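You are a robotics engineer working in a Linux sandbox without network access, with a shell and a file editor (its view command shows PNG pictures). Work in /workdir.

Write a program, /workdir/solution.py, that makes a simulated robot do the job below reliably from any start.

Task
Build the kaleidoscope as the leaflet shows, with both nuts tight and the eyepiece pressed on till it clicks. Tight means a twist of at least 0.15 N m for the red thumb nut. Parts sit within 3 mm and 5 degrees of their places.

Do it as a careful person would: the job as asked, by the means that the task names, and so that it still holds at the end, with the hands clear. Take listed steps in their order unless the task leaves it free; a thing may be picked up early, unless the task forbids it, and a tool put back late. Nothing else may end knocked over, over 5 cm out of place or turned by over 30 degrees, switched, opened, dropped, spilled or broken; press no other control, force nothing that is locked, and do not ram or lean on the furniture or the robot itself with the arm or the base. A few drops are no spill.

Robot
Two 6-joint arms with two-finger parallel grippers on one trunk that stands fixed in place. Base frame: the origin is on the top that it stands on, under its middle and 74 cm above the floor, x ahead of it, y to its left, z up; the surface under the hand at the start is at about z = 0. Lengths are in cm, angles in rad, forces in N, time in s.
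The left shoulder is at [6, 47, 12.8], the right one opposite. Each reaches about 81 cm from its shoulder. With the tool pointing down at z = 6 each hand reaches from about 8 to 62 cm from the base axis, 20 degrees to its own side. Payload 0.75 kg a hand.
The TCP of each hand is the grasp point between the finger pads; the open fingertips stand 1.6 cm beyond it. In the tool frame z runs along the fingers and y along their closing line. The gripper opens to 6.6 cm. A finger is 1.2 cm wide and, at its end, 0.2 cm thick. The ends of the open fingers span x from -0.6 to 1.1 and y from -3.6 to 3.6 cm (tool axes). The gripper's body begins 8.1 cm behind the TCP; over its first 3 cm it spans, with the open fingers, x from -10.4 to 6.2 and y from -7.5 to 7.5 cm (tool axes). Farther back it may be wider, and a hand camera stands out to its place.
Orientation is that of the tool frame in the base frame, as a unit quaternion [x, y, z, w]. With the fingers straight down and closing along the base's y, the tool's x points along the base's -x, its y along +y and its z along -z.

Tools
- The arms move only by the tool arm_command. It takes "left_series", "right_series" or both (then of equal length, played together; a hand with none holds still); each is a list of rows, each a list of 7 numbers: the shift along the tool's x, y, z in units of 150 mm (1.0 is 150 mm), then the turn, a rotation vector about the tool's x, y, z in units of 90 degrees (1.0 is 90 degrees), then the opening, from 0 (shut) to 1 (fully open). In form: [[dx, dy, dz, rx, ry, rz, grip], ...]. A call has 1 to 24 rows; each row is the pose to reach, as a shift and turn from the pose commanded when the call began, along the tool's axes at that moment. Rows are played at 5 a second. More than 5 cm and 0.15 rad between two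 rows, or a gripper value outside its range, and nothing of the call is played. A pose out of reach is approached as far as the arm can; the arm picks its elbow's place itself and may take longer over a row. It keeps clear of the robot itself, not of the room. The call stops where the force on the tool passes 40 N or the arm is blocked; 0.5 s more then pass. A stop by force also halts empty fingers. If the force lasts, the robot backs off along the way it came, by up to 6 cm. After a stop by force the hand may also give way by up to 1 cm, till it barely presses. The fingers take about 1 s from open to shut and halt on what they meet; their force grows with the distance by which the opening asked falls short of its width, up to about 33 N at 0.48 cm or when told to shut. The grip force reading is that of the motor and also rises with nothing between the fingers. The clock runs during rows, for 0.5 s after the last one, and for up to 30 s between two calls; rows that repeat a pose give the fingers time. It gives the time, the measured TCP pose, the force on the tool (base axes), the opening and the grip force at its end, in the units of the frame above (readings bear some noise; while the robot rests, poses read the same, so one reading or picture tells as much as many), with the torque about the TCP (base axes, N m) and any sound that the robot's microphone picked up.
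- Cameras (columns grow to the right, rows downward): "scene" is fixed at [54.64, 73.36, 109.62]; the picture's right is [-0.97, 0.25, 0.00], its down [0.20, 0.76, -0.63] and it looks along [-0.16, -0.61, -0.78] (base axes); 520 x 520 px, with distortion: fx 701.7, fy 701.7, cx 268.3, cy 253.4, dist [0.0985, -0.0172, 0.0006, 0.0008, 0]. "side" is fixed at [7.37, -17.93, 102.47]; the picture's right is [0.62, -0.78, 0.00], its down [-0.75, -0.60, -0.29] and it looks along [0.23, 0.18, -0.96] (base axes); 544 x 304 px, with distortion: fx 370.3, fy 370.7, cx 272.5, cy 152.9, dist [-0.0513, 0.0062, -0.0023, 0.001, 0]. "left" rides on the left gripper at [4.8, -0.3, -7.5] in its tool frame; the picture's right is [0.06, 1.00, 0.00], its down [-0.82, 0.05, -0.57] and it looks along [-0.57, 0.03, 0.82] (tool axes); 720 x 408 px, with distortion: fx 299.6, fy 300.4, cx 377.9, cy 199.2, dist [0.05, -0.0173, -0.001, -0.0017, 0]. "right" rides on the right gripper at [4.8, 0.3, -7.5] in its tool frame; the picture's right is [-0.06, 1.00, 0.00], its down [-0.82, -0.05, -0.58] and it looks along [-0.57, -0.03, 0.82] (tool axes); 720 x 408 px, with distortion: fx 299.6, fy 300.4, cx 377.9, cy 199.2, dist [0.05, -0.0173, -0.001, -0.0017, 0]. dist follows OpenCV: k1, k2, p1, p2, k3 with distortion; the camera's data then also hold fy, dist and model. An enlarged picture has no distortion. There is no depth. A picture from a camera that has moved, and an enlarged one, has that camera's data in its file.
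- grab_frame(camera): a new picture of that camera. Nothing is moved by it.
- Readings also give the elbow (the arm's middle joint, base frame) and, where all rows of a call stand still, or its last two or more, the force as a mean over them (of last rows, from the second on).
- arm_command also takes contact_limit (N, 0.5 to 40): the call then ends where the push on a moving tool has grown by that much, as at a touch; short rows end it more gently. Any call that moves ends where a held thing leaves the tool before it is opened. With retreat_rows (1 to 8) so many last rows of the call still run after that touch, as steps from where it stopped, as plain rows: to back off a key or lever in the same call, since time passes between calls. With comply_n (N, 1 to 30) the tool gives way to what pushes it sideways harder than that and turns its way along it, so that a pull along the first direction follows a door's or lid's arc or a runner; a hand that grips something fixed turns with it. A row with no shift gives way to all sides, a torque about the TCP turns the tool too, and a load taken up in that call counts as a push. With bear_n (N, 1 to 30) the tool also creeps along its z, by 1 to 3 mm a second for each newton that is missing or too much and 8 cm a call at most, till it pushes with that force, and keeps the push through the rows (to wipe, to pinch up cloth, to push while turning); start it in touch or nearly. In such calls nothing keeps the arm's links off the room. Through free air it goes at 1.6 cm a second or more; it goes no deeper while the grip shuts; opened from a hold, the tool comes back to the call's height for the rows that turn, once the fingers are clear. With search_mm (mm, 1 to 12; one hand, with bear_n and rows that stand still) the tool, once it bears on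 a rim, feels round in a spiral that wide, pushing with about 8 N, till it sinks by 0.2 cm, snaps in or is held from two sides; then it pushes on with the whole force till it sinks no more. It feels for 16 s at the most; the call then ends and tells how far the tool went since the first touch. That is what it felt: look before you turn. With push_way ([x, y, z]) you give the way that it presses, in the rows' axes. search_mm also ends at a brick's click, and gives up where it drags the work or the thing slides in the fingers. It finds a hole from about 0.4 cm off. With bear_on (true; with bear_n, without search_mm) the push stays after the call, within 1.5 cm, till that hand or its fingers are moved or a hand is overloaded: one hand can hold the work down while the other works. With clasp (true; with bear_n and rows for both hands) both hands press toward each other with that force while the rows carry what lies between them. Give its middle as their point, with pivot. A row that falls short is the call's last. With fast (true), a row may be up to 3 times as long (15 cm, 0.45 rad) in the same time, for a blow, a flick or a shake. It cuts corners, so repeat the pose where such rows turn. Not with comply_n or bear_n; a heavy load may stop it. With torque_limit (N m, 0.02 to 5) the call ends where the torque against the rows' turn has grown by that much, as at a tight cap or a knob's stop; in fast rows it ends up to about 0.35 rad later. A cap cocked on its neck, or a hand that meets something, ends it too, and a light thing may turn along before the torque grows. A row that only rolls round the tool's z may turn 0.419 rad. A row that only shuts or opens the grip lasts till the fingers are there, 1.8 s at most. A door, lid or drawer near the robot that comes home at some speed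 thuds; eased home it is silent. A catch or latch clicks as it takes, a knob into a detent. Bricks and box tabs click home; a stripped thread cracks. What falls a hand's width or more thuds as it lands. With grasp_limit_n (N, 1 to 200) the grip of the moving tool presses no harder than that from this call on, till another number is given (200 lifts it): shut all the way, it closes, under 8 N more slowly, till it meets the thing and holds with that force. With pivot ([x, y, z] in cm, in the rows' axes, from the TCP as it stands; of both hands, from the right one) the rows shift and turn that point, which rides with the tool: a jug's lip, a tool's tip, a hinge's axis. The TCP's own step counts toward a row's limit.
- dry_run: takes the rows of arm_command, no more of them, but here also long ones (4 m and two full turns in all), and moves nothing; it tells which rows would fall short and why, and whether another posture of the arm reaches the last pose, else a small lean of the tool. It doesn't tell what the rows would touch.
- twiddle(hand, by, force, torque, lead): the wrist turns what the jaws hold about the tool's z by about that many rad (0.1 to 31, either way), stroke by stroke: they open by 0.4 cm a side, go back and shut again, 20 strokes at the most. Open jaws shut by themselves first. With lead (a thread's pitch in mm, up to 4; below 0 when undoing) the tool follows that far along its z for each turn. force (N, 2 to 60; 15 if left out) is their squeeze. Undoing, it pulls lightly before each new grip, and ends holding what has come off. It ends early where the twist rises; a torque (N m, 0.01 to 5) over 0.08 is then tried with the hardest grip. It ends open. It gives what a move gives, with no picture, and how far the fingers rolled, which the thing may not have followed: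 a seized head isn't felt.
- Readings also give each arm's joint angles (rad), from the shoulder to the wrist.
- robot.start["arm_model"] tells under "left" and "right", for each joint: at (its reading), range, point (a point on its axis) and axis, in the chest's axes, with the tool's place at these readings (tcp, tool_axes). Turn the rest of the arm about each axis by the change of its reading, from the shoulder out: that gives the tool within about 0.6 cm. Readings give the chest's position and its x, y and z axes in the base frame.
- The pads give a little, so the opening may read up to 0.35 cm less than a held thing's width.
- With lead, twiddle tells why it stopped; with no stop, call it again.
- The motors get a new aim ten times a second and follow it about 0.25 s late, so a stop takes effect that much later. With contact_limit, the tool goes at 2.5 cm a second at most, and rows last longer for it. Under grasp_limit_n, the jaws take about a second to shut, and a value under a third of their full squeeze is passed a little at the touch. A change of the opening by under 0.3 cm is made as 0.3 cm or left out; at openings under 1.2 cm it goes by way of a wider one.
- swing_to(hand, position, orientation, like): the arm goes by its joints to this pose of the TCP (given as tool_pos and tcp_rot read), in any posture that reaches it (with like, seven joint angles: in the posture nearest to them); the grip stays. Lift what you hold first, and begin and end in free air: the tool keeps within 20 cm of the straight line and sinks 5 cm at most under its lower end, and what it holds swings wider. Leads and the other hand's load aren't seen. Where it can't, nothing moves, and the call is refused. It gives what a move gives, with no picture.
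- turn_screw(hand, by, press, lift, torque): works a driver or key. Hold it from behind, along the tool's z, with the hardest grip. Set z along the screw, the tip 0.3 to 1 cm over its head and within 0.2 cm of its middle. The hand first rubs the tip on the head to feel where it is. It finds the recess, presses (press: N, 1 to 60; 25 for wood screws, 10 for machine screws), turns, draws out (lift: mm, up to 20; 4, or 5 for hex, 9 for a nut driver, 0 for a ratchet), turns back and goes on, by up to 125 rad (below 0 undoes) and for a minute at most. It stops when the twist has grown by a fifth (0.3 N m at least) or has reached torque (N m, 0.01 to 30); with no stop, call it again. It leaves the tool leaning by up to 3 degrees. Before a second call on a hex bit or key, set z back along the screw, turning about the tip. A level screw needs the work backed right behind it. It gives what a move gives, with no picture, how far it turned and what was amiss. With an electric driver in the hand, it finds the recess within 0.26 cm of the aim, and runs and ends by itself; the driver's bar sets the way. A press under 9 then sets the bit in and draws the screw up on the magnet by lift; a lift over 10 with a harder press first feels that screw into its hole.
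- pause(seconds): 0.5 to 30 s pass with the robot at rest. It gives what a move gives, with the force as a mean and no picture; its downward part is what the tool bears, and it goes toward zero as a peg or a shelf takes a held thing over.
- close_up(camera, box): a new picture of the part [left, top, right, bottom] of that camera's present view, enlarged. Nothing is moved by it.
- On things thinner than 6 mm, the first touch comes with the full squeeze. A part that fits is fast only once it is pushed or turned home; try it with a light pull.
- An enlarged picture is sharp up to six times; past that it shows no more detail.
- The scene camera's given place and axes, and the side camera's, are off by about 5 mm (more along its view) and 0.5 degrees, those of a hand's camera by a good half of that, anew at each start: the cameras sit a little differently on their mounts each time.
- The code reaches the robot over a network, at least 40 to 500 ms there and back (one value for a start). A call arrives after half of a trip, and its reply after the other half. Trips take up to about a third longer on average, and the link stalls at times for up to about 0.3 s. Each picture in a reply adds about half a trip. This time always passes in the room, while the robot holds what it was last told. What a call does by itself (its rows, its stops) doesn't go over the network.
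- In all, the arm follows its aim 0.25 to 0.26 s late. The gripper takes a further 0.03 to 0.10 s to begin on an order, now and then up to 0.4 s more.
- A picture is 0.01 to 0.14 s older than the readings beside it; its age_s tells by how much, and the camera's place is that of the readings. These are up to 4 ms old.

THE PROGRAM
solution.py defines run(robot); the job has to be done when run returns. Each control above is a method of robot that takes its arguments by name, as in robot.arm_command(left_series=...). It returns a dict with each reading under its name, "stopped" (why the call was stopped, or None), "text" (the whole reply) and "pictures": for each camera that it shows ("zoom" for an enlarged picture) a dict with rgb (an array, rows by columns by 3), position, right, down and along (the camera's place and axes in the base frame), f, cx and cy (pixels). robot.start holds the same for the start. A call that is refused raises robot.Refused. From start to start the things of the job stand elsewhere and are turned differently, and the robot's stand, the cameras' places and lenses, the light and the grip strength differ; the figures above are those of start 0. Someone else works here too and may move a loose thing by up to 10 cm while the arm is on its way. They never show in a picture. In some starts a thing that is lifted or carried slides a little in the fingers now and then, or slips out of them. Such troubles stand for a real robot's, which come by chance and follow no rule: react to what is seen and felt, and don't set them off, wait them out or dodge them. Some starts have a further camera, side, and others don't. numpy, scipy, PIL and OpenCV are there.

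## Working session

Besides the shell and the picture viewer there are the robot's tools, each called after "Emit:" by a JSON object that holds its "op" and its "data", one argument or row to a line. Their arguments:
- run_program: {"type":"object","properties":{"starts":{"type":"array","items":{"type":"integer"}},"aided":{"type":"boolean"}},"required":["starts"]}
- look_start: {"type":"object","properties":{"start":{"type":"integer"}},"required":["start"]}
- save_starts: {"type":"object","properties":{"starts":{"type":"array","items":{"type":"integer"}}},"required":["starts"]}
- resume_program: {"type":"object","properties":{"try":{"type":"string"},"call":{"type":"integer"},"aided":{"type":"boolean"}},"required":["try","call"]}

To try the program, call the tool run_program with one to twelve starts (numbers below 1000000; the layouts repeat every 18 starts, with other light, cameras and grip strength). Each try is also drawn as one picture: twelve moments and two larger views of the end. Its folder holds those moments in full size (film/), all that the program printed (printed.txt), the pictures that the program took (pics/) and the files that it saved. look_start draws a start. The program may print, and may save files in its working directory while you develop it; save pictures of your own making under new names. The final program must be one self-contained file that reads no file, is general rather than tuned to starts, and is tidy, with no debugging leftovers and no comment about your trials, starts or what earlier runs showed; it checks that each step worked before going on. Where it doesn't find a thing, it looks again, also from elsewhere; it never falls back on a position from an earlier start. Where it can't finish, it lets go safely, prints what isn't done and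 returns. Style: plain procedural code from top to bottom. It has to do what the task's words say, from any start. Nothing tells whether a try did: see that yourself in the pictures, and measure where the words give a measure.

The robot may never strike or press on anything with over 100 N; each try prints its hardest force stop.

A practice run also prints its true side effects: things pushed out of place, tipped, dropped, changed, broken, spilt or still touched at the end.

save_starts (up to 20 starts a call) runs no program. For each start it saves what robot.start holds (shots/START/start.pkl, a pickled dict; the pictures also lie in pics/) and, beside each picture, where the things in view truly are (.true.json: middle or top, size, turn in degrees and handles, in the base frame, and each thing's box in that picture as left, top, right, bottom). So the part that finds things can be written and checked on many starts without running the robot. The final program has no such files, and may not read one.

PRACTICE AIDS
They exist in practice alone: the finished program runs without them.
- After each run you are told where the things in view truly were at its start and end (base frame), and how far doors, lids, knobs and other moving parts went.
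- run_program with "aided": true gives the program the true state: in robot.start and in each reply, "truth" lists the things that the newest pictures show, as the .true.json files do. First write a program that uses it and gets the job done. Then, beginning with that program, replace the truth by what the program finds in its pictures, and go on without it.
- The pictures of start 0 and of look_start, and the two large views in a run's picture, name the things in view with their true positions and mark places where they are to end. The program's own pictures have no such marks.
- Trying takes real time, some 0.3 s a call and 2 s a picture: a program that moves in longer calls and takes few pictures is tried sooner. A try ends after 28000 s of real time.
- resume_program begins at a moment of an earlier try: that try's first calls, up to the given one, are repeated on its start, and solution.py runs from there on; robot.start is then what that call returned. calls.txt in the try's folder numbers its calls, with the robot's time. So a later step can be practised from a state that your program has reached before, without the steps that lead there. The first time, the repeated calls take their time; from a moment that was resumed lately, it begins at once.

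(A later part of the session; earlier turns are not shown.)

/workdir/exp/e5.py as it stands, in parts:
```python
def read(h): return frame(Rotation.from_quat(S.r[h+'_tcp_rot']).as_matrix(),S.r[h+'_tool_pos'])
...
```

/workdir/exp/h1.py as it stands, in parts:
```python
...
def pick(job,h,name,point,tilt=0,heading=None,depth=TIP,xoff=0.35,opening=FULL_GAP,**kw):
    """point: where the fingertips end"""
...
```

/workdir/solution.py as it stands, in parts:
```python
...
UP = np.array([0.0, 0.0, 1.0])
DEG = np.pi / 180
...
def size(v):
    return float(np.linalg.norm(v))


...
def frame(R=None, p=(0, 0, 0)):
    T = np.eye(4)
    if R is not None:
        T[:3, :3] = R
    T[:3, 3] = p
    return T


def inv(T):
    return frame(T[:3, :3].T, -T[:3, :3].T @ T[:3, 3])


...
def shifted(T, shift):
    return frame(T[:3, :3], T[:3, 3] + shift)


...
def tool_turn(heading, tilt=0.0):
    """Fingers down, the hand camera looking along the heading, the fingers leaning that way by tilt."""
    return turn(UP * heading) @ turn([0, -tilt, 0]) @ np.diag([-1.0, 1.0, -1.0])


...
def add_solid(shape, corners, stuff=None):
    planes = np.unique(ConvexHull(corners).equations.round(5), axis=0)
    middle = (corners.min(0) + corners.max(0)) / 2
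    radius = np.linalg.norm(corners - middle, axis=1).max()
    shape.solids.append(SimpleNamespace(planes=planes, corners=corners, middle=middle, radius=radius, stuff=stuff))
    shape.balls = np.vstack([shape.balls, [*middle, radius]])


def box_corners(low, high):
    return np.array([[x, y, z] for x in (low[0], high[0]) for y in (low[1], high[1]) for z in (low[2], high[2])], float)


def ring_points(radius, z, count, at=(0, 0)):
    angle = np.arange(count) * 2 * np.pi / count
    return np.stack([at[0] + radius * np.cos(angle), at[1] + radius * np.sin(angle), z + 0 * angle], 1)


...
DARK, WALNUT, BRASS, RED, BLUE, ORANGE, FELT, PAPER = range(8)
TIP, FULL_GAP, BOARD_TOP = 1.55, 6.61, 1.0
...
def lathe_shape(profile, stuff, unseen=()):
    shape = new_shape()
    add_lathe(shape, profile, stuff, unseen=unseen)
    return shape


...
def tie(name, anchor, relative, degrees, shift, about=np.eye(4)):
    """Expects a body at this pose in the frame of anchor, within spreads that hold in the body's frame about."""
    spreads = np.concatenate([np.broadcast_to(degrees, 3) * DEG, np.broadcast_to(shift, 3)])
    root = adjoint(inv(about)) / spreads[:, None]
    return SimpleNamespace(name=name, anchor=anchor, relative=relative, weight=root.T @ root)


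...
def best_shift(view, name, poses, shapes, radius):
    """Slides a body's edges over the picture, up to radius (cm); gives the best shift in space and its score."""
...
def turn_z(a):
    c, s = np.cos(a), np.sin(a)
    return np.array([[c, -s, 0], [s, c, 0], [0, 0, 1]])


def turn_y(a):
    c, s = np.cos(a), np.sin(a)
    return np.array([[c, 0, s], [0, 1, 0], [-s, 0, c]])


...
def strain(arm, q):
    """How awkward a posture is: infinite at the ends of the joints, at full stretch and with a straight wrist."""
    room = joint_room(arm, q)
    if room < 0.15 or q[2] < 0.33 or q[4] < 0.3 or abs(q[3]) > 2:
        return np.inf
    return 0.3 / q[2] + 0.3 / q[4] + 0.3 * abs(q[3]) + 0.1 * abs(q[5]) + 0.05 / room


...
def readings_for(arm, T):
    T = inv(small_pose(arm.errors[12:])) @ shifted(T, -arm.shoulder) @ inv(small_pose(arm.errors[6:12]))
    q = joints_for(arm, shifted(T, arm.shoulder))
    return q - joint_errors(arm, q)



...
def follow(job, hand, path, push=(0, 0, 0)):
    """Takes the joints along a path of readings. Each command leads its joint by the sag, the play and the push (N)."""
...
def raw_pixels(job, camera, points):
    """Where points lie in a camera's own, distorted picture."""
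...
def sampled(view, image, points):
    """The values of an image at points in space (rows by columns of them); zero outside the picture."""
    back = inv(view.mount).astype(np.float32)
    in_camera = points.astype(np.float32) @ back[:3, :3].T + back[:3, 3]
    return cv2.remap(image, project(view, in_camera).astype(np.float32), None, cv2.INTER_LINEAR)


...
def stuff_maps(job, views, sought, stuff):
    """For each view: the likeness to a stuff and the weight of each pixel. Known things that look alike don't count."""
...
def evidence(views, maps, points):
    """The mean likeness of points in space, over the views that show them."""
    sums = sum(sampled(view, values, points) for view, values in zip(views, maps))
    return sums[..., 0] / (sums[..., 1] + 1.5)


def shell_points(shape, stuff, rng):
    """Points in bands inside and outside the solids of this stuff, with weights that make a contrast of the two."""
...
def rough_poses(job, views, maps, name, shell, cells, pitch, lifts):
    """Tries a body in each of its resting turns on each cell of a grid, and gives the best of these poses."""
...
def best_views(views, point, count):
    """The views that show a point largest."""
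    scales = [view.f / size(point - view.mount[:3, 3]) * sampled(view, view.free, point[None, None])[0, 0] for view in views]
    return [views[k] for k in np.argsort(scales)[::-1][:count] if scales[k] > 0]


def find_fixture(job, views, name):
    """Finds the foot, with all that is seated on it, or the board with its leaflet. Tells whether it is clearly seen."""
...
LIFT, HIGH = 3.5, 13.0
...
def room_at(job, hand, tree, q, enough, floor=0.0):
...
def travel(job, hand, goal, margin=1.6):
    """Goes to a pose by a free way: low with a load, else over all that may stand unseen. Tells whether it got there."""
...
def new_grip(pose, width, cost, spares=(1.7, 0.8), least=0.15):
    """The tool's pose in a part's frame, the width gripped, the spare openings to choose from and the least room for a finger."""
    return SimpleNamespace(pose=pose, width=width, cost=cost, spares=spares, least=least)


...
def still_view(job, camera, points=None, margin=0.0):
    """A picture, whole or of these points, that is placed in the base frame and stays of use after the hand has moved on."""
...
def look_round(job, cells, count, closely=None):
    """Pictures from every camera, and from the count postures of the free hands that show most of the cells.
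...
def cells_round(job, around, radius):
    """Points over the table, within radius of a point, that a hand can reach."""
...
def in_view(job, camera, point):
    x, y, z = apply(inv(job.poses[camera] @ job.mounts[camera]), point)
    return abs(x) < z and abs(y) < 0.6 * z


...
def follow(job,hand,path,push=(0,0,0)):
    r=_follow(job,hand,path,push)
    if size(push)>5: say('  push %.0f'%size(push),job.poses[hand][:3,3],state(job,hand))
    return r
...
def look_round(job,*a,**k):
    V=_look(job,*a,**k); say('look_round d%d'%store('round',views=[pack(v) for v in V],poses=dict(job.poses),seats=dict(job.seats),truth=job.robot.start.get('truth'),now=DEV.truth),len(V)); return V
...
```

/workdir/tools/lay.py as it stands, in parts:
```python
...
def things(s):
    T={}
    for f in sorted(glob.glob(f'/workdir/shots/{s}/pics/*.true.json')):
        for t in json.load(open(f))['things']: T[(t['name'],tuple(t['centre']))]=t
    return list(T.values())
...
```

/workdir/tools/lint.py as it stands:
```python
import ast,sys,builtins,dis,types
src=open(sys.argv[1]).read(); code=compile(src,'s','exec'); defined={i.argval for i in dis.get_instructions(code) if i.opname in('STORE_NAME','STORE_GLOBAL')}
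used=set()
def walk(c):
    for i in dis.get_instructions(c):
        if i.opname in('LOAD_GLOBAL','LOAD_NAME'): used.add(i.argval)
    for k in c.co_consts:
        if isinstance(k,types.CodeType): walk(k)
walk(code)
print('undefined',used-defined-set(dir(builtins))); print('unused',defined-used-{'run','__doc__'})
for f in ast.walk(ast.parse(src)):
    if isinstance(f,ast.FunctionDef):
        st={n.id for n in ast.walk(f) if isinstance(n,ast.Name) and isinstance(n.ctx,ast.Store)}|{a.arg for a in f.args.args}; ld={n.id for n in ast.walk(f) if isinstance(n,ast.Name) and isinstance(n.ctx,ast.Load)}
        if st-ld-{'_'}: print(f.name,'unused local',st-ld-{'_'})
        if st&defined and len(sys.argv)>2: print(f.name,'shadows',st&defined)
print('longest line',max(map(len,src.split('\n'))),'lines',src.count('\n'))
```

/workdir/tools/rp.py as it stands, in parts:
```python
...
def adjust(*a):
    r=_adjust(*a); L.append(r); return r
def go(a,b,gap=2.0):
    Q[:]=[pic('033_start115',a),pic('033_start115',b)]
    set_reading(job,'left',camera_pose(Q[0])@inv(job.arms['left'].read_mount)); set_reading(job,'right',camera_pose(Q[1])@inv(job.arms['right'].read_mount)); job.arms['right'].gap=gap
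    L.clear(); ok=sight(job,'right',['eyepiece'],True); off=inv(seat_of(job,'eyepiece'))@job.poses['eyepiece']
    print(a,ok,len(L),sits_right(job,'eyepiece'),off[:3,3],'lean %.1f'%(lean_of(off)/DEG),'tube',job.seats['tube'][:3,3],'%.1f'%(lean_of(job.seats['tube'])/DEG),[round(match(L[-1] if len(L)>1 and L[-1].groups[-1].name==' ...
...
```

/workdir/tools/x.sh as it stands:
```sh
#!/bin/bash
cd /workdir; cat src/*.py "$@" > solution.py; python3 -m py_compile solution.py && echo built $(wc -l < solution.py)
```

```bash
cd /workdir; cp /tmp/src_ctx10a/*.py src/; cat > /tmp/w.py <<'E'
R={
'20_solids':{
61:'''    ticks = [np.linspace(a, b, int((b - a) / spacing) + 2) for a, b in bounds.T]
    lattice = np.stack(np.meshgrid(*ticks), -1).reshape(-1, 3)''',
82:'''            ring = ring_points(radius, z0 + (z1 - z0) * share, int(radius * 12) + 3, at)
            shape.cloud = np.vstack([shape.cloud, ring])'''},
'25_shapes':{
22:'''        outline = ((2.0, -3.7), (2.55, -4.9), (2.5, -5.6), (2.25, -8.2), (-2.2, -8.2), (-2.9, -5.6))
        root = [[x, side * (gap / 2 + y), z] for x, z in outline for y in (0.097 * (TIP - z), 2.35)]''',
23:None,
25:'''    add_solid(shape, box_corners([-2.3, -7.5, -10.8], [2.3, 7.5, -8.0]))
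    add_solid(shape, box_corners([-3.2, -3.6, -22], [3.2, 3.6, -10.8]))
    add_solid(shape, box_corners([2.3, -1.4, -9.8], [6.2, 1.4, -7.0]))''',
26:None,
27:'''    bracket = ((-9.8, -9.8), (-11, -12.5), (-7.5, -14.5), (-3, -14), (-2.3, -8))
    add_solid(shape, np.array([[x, y, z] for y in (-2.4, 2.4) for x, z in bracket]))''',
28:'''    shape.cloud = np.vstack([((solid.corners + solid.corners[:, None]) / 2)[np.triu_indices(len(solid.corners))]
                             for solid in shape.solids])''',
105:'''        face = [ring_points(radius, top, 40, at) for radius in np.arange(inner + 0.1, outer, 0.1)]
        shape.cloud = np.vstack([shape.cloud] + rims + face)''',
134:'''        "tube": lathe_shape([(0, 0), (1.66, 0), (1.77, 0.1), (1.77, 3.2), (2.19, 3.2), (2.19, 3.8), (1.79, 3.8),
                             (1.79, 10.8), (1.6, 10.8), (1.5, 10.6)], BRASS, unseen=(1,))}''',
135:None,
161:'''FINDING_ORDER = ("orange wheel", "blue wheel", "arm", "tube", "axle nut", "post nut", "eyepiece", "prism",
                 "spacer", "mirror")'''},
'30_vision':{
38:'''        dist = np.asarray(picture["dist"], float)
        maps = cv2.initUndistortRectifyMap(given, dist, None, plain, (width, height), cv2.CV_32FC1)''',
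71:'''    return SimpleNamespace(view=view, name=name, points=rows[:, :3], pixels=pixels, normal=normal,
                           scale=view.f / points[:, 2], outline=np.minimum(facing_a, facing_b)[keep] < 0,''',
72:None,
83:'''    colours = cv2.remap(samples.view.image, spots.reshape(len(spots), -1, 2), None, cv2.INTER_LINEAR,
                        borderMode=cv2.BORDER_REPLICATE)'''},
'40_arm':{
26:'''    return np.array([waist, pitch, bend, np.arctan2(W[1, 2], W[0, 2]), np.arccos(np.clip(W[2, 2], -1, 1)),
                     np.arctan2(W[2, 1], -W[2, 0])])''',
49:'''    travels = (np.array(model["range"]) - np.array(model["at"])[:, None])[moving]
    arm.limits = np.sort(q[:, None] + signs[:, None] * travels, axis=1)''',
73:'''    bars = ((wrist, elbow, 3.5), (arm.shoulder, elbow, 3), (ground, arm.shoulder, 6.5), (ground, ground + UP, 9.5))
    for start, end, half_width in bars:'''},
'45_moves':{
30:'''    """Plays steps (turn and shift) from the commanded pose, and keeps track of the pose commanded afterwards."""''',
82:'''    """Glides to a pose and corrects the tool till this point of it is there. Tells False where it is held back."""''',
96:'''        surprise = arm.joints - np.clip(before, rest - slack, rest + slack)
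        arm.drift = np.clip(arm.drift + 0.35 * surprise, -1.5 * DEG, 1.5 * DEG)'''},
'50_look':{
33:'''    padded = (np.asarray(points)[:, None] + box_corners([-margin] * 3, [margin] * 3)).reshape(-1, 3)
    pixels = np.clip(raw_pixels(job, camera, padded), 0, limit)''',
78:'''    of_arm = np.concatenate([np.array([1.2, 0.5, 1.2, 3, 2, 3]) * DEG, [0.25 * DEG] * 3, [0.08] * 3,
                             [0.3 * DEG] * 3, [0.3, 0.3, 0.2]])''',
101:'''    """Measures the hand against the foot, which may be radius off its expected place; None if it isn't seen."""''',
106:'''        shift = best_shift(view, "foot", {**job.poses, "foot": foot}, job.shapes, radius)[0]
        poses = {**job.poses, "foot": shifted(foot, shift)}''',
108:'''        rough = adjust(poses, job.shapes, [(view, "foot")], ties, 0.7)
        fits.append(adjust(rough.poses, job.shapes, [(view, "foot")], ties, 0.15))'''},
'55_find':{
19:'''            eye_outside = (solid.planes @ inv(to_camera)[:, 3]).max() > 0
            if len(front) and eye_outside and (stuffs is None or solid.stuff in stuffs):''',
75:'''    weights = np.concatenate([np.full(len(inner), 1 / len(inner)), np.full(len(outer), -1 / len(outer))])
    return np.vstack([inner, outer]), weights''',
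96:'''                layer = evidence(views, maps, cells + (ground + k * pitch)[..., None] * UP)
                layers[k] = np.pad(layer, reach, mode="edge")''',
108:'''    """Fits a loose part to still views, each of which may be a little off. Gives pose, match and length seen."""''',
111:'''    ties = [tie(name, "base", T, [12, 12, 20], [0.6, 0.6, 0.3], about)]
    ties += [tie(view.holder, "base", np.eye(4), 0.01, 0.08) for view in views]''',
119:'''    scales = [view.f / size(point - view.mount[:3, 3]) * sampled(view, view.free, point[None, None])[0, 0]
              for view in views]''',
124:'''    """Finds the foot with all that is seated on it, or the board with its leaflet. Tells whether it is seen."""''',
135:'''        ties = [tie(name, "base", T, [0.1, 0.1, 6], [3, 3, 0.1])]
        ties += [tie(n, name, relative, 0.3, 0.1) for n, relative in riders.items()]''',
136:'''        sightings = [(view, n) for view in best_views(views, T[:3, 3], 5) for n in (name, *riders)]
        fit = adjust(poses, job.shapes, sightings, ties, slack)''',
148:'''    maps, shell = stuff_maps(job, views, [name], stuff), shell_points(job.shapes[name], stuff, job.rng)
    rough = rough_poses(job, views, maps, name, shell, cells, 0.5, lifts)''',
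149:None,
169:'''        spins = [turn_z(k * 30 * DEG) for k in range(4 if name == "prism" else 1)]
        turns = [T[:3, :3] @ R @ spin for R in (np.eye(3), flip) for spin in spins]'''},
'60_plan':{
29:'''    """How far, up to enough, each solid of a body is from obstacles, ground, floor and a wall behind the board."""''',
58:'''    """Goes to a pose by a free way: low with a load, else over all that may stand unseen. Tells if it got there."""''',
64:'''    rises = sorted(product(shifts, shifts, (0, 0.25, 0.6)),
                   key=lambda r: np.abs(r[0]).sum() + 0.8 * np.abs(r[1]).sum() + 30 * r[2])''',
65:'''    far_and_empty = not arm.load and size((goal - job.poses[hand])[:2, 3]) > 4
    wishes = [(margin, HIGH)] * far_and_empty + [(margin, 0), (margin / 2.5, 0)]''',
75:'''        if all(room_at(job, hand, tree, q, wanted, low) >= min(needed, wanted)
               for leg, needed, low in legs for q in leg):''',
83:'''    """The tool's pose in a part's frame, the width gripped, the spare openings and the least room for a finger."""''',
88:'''    """The firm grips of a part, and the awkward ones for a tight place: by its very top or from end to end."""''',
98:'''            awkward += [new_grip(T @ frame(None, [x, 0, spec.holds[0] - 1.85]), spec.width, 4, (0.3,), -0.08)
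                        for x in (-0.45, 0.45)]''',
125:'''    of_fingers = 0.25 * np.maximum(1 / (rooms + 0.15 - grip.least) - 1.6, 0)
    return np.where(fingers, of_fingers, 1 / rooms.clip(0.2) - 1 / 1.5).sum()''',
161:'''    """How a hand can have its load at this pose, as it holds it now; None if it can't or the load has slipped out."""''',
169:'''    moves = [SimpleNamespace(cost=pick.cost + pick.grip.cost + stop.ways[key].cost + stop.to_go, hand=key[0],
                             place=stop.place, grip=frame(turn_z(pick.spin)) @ pick.grip.pose,
                             spin=stop.ways[key].spin - pick.spin, width=pick.grip.width, opening=pick.opening,
                             release=max(stop.ways[key].opening, pick.grip.width + 0.8))''',
170:None,171:None,
200:'''    lying = [[frame(turn_z(k * np.pi / 4) @ turn_y(np.pi / 2), spot + UP * radius) @ frame(None, -UP * height / 2)
              for k in range(8)] for spot in spots[:3]]''',
201:None,
217:'''    """A part's next move: to its seat if one grip does that, else to a place from where it can be taken further."""'''},
'62_survey':{
13:'''        position = [27 - 4 * attempt, (40 - 8 * attempt) * side, 27 + 3 * attempt]
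        goal = frame(tool_turn(-side * (1 - 0.15 * attempt)), position)''',
25:'''        handy = T[2, 3] > 18 and abs(T[1, 3]) < 55 and abs(q[5]) < 2.6 and strain(arm, q) < 1.6
        if handy and room_at(job, hand, tree, q, margin, HIGH) >= margin:''',
33:'''    """Each hand looks at the foot from the postures that tell most about its errors. Tells whether the looks agree."""''',
56:'''    """A picture, whole or of these points, placed in the base frame so that it stays of use when the hand moves on."""''',
85:'''    cameras = [camera for camera in job.mounts if closely is None or in_view(job, camera, closely.mean(0))]
    views = [still_view(job, camera, closely) for camera in cameras]''',
147:'''    """Looks closely at the first of these places, in doubt from more sides, till the part is clearly seen at one."""''',
163:'''    """Looks for a part in its seat, round its last place, all over the table and on top of other things."""''',
177:'''    cells = cells_round(job, job.poses["foot"][:3, 3], 12)
    return any(find_fixture(job, look_round(job, cells, count), "foot") for count in (2, 5))'''},
'70_work':{
11:'''    """A part's seat at the height and turn last seen, but straight and centred, so that errors don't add up."""''',
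38:'''        heights = np.arange(0, spec.entry + 0.4, 0.4)
        return [frame(job.seats[name][:3, :3], spec.seat[:3, 3] + UP * height) for height in heights]''',
64:'''    """Takes a watching hand to where it adds most to what it sees of these bodies now. Tells whether it got there."""''',
126:'''        away = size(goal[:3, 3] - job.poses[hand][:3, 3]) > 4
        if away and travel(job, hand, goal) and job.arms[hand].opening < FULL_GAP:''',
140:'''    """Whether a part, as last seen, stands straight in its seat or on its thread; if held, whether it may be let go."""''',
212:'''    """Lowers the held part in short steps, feeling for the way in if it catches. Tells whether it is seen to be in."""''',
256:'''    """Presses on the held nut and turns it in small steps. Tells whether the wrist bears the twist of a tight one."""''',
329:'''            reply = follow(job, hand, [readings_for(arm, shifted(goal, UP * -0.5))], push=-UP * force)
            if reply["stopped"] or job.clicked:'''}}
for f,r in R.items():
    L=open('src/%s.py'%f).read().split('\n')
    for n in sorted(r,reverse=True):
        if r[n] is None: del L[n-1]
        else:
            assert len(L[n-1])>120,(f,n); L[n-1]=r[n]
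    open('src/%s.py'%f,'w').write('\n'.join(L))
E
python3 /tmp/w.py; awk 'length>120 {print FILENAME":"FNR":"length}' src/*.py; diff -r /tmp/src_ctx10a src | grep '^<' | awk 'length<=122'; tools/x.sh; ./py tools/lint.py solution.py s; ./py tools/rp.py | tail -2
cat > /tmp/c.py <<'E'
import glob,numpy as np
def L(d):
    g={}
    for f in sorted(glob.glob(d+'/*.py')): exec(open(f).read(),g)
    return g
a,b=L('/tmp/src_ctx10a'),L('src')
A,B=a['all_shapes'](),b['all_shapes'](); A['h']=a['hand_shape'](3.0); B['h']=b['hand_shape'](3.0)
print(all(np.array_equal(A[n].cloud,B[n].cloud) and np.array_equal(A[n].edges,B[n].edges) and np.array_equal(A[n].balls,B[n].balls) for n in A))
E
./py /tmp/c.py; ./py tools/p1.py 7 | tail -12
```

```text
<                 for y in (0.097 * (TIP - z), 2.35)]
<         add_solid(shape, box_corners(low, high))
<                              (1.6, 10.8), (1.5, 10.6)], BRASS, unseen=(1,))}
<                            outline=np.minimum(facing_a, facing_b)[keep] < 0,
<                         cells, 0.5, lifts)
<                              grip=frame(turn_z(pick.spin)) @ pick.grip.pose, spin=stop.ways[key].spin - pick.spin,
<              for spot in spots[:3]]
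built 2002
undefined set()
unused set()
longest line 120 lines 2002
883 True 1 True [-0.135  0.065  0.003] lean 1.4 tube [-3.041 -0.002 -1.8  ] 0.9 [0.86, 0.84, 0.87, 0.84] [-0.076  0.114 -0.085]
917 True 1 True [-0.021  0.006  0.01 ] lean 0.3 tube [-2.953 -0.052 -1.806] 0.2 [0.87, 0.86, 0.83, 0.82] [-0.023  0.039 -0.026]
True
7 4s spacer: l30(4.2); mirror: l30(5.0)>10,-18/0 r0(1.5); blue wheel: r30(4.4); orange wheel: r0(1.7); axle nut: l30(2.3); arm: r0(2.4); post nut: l0(1.3); tube: r75(2.9); prism: r30(2.2); eyepiece: l30(2.1)
```

```bash
cd /workdir; cp -r src /tmp/src_ctx10b; tools/x.sh exp/h3.py; df -h /workdir | tail -1
```

```text
built 2132
/dev/vda        252G   12G   70G  15% /
```

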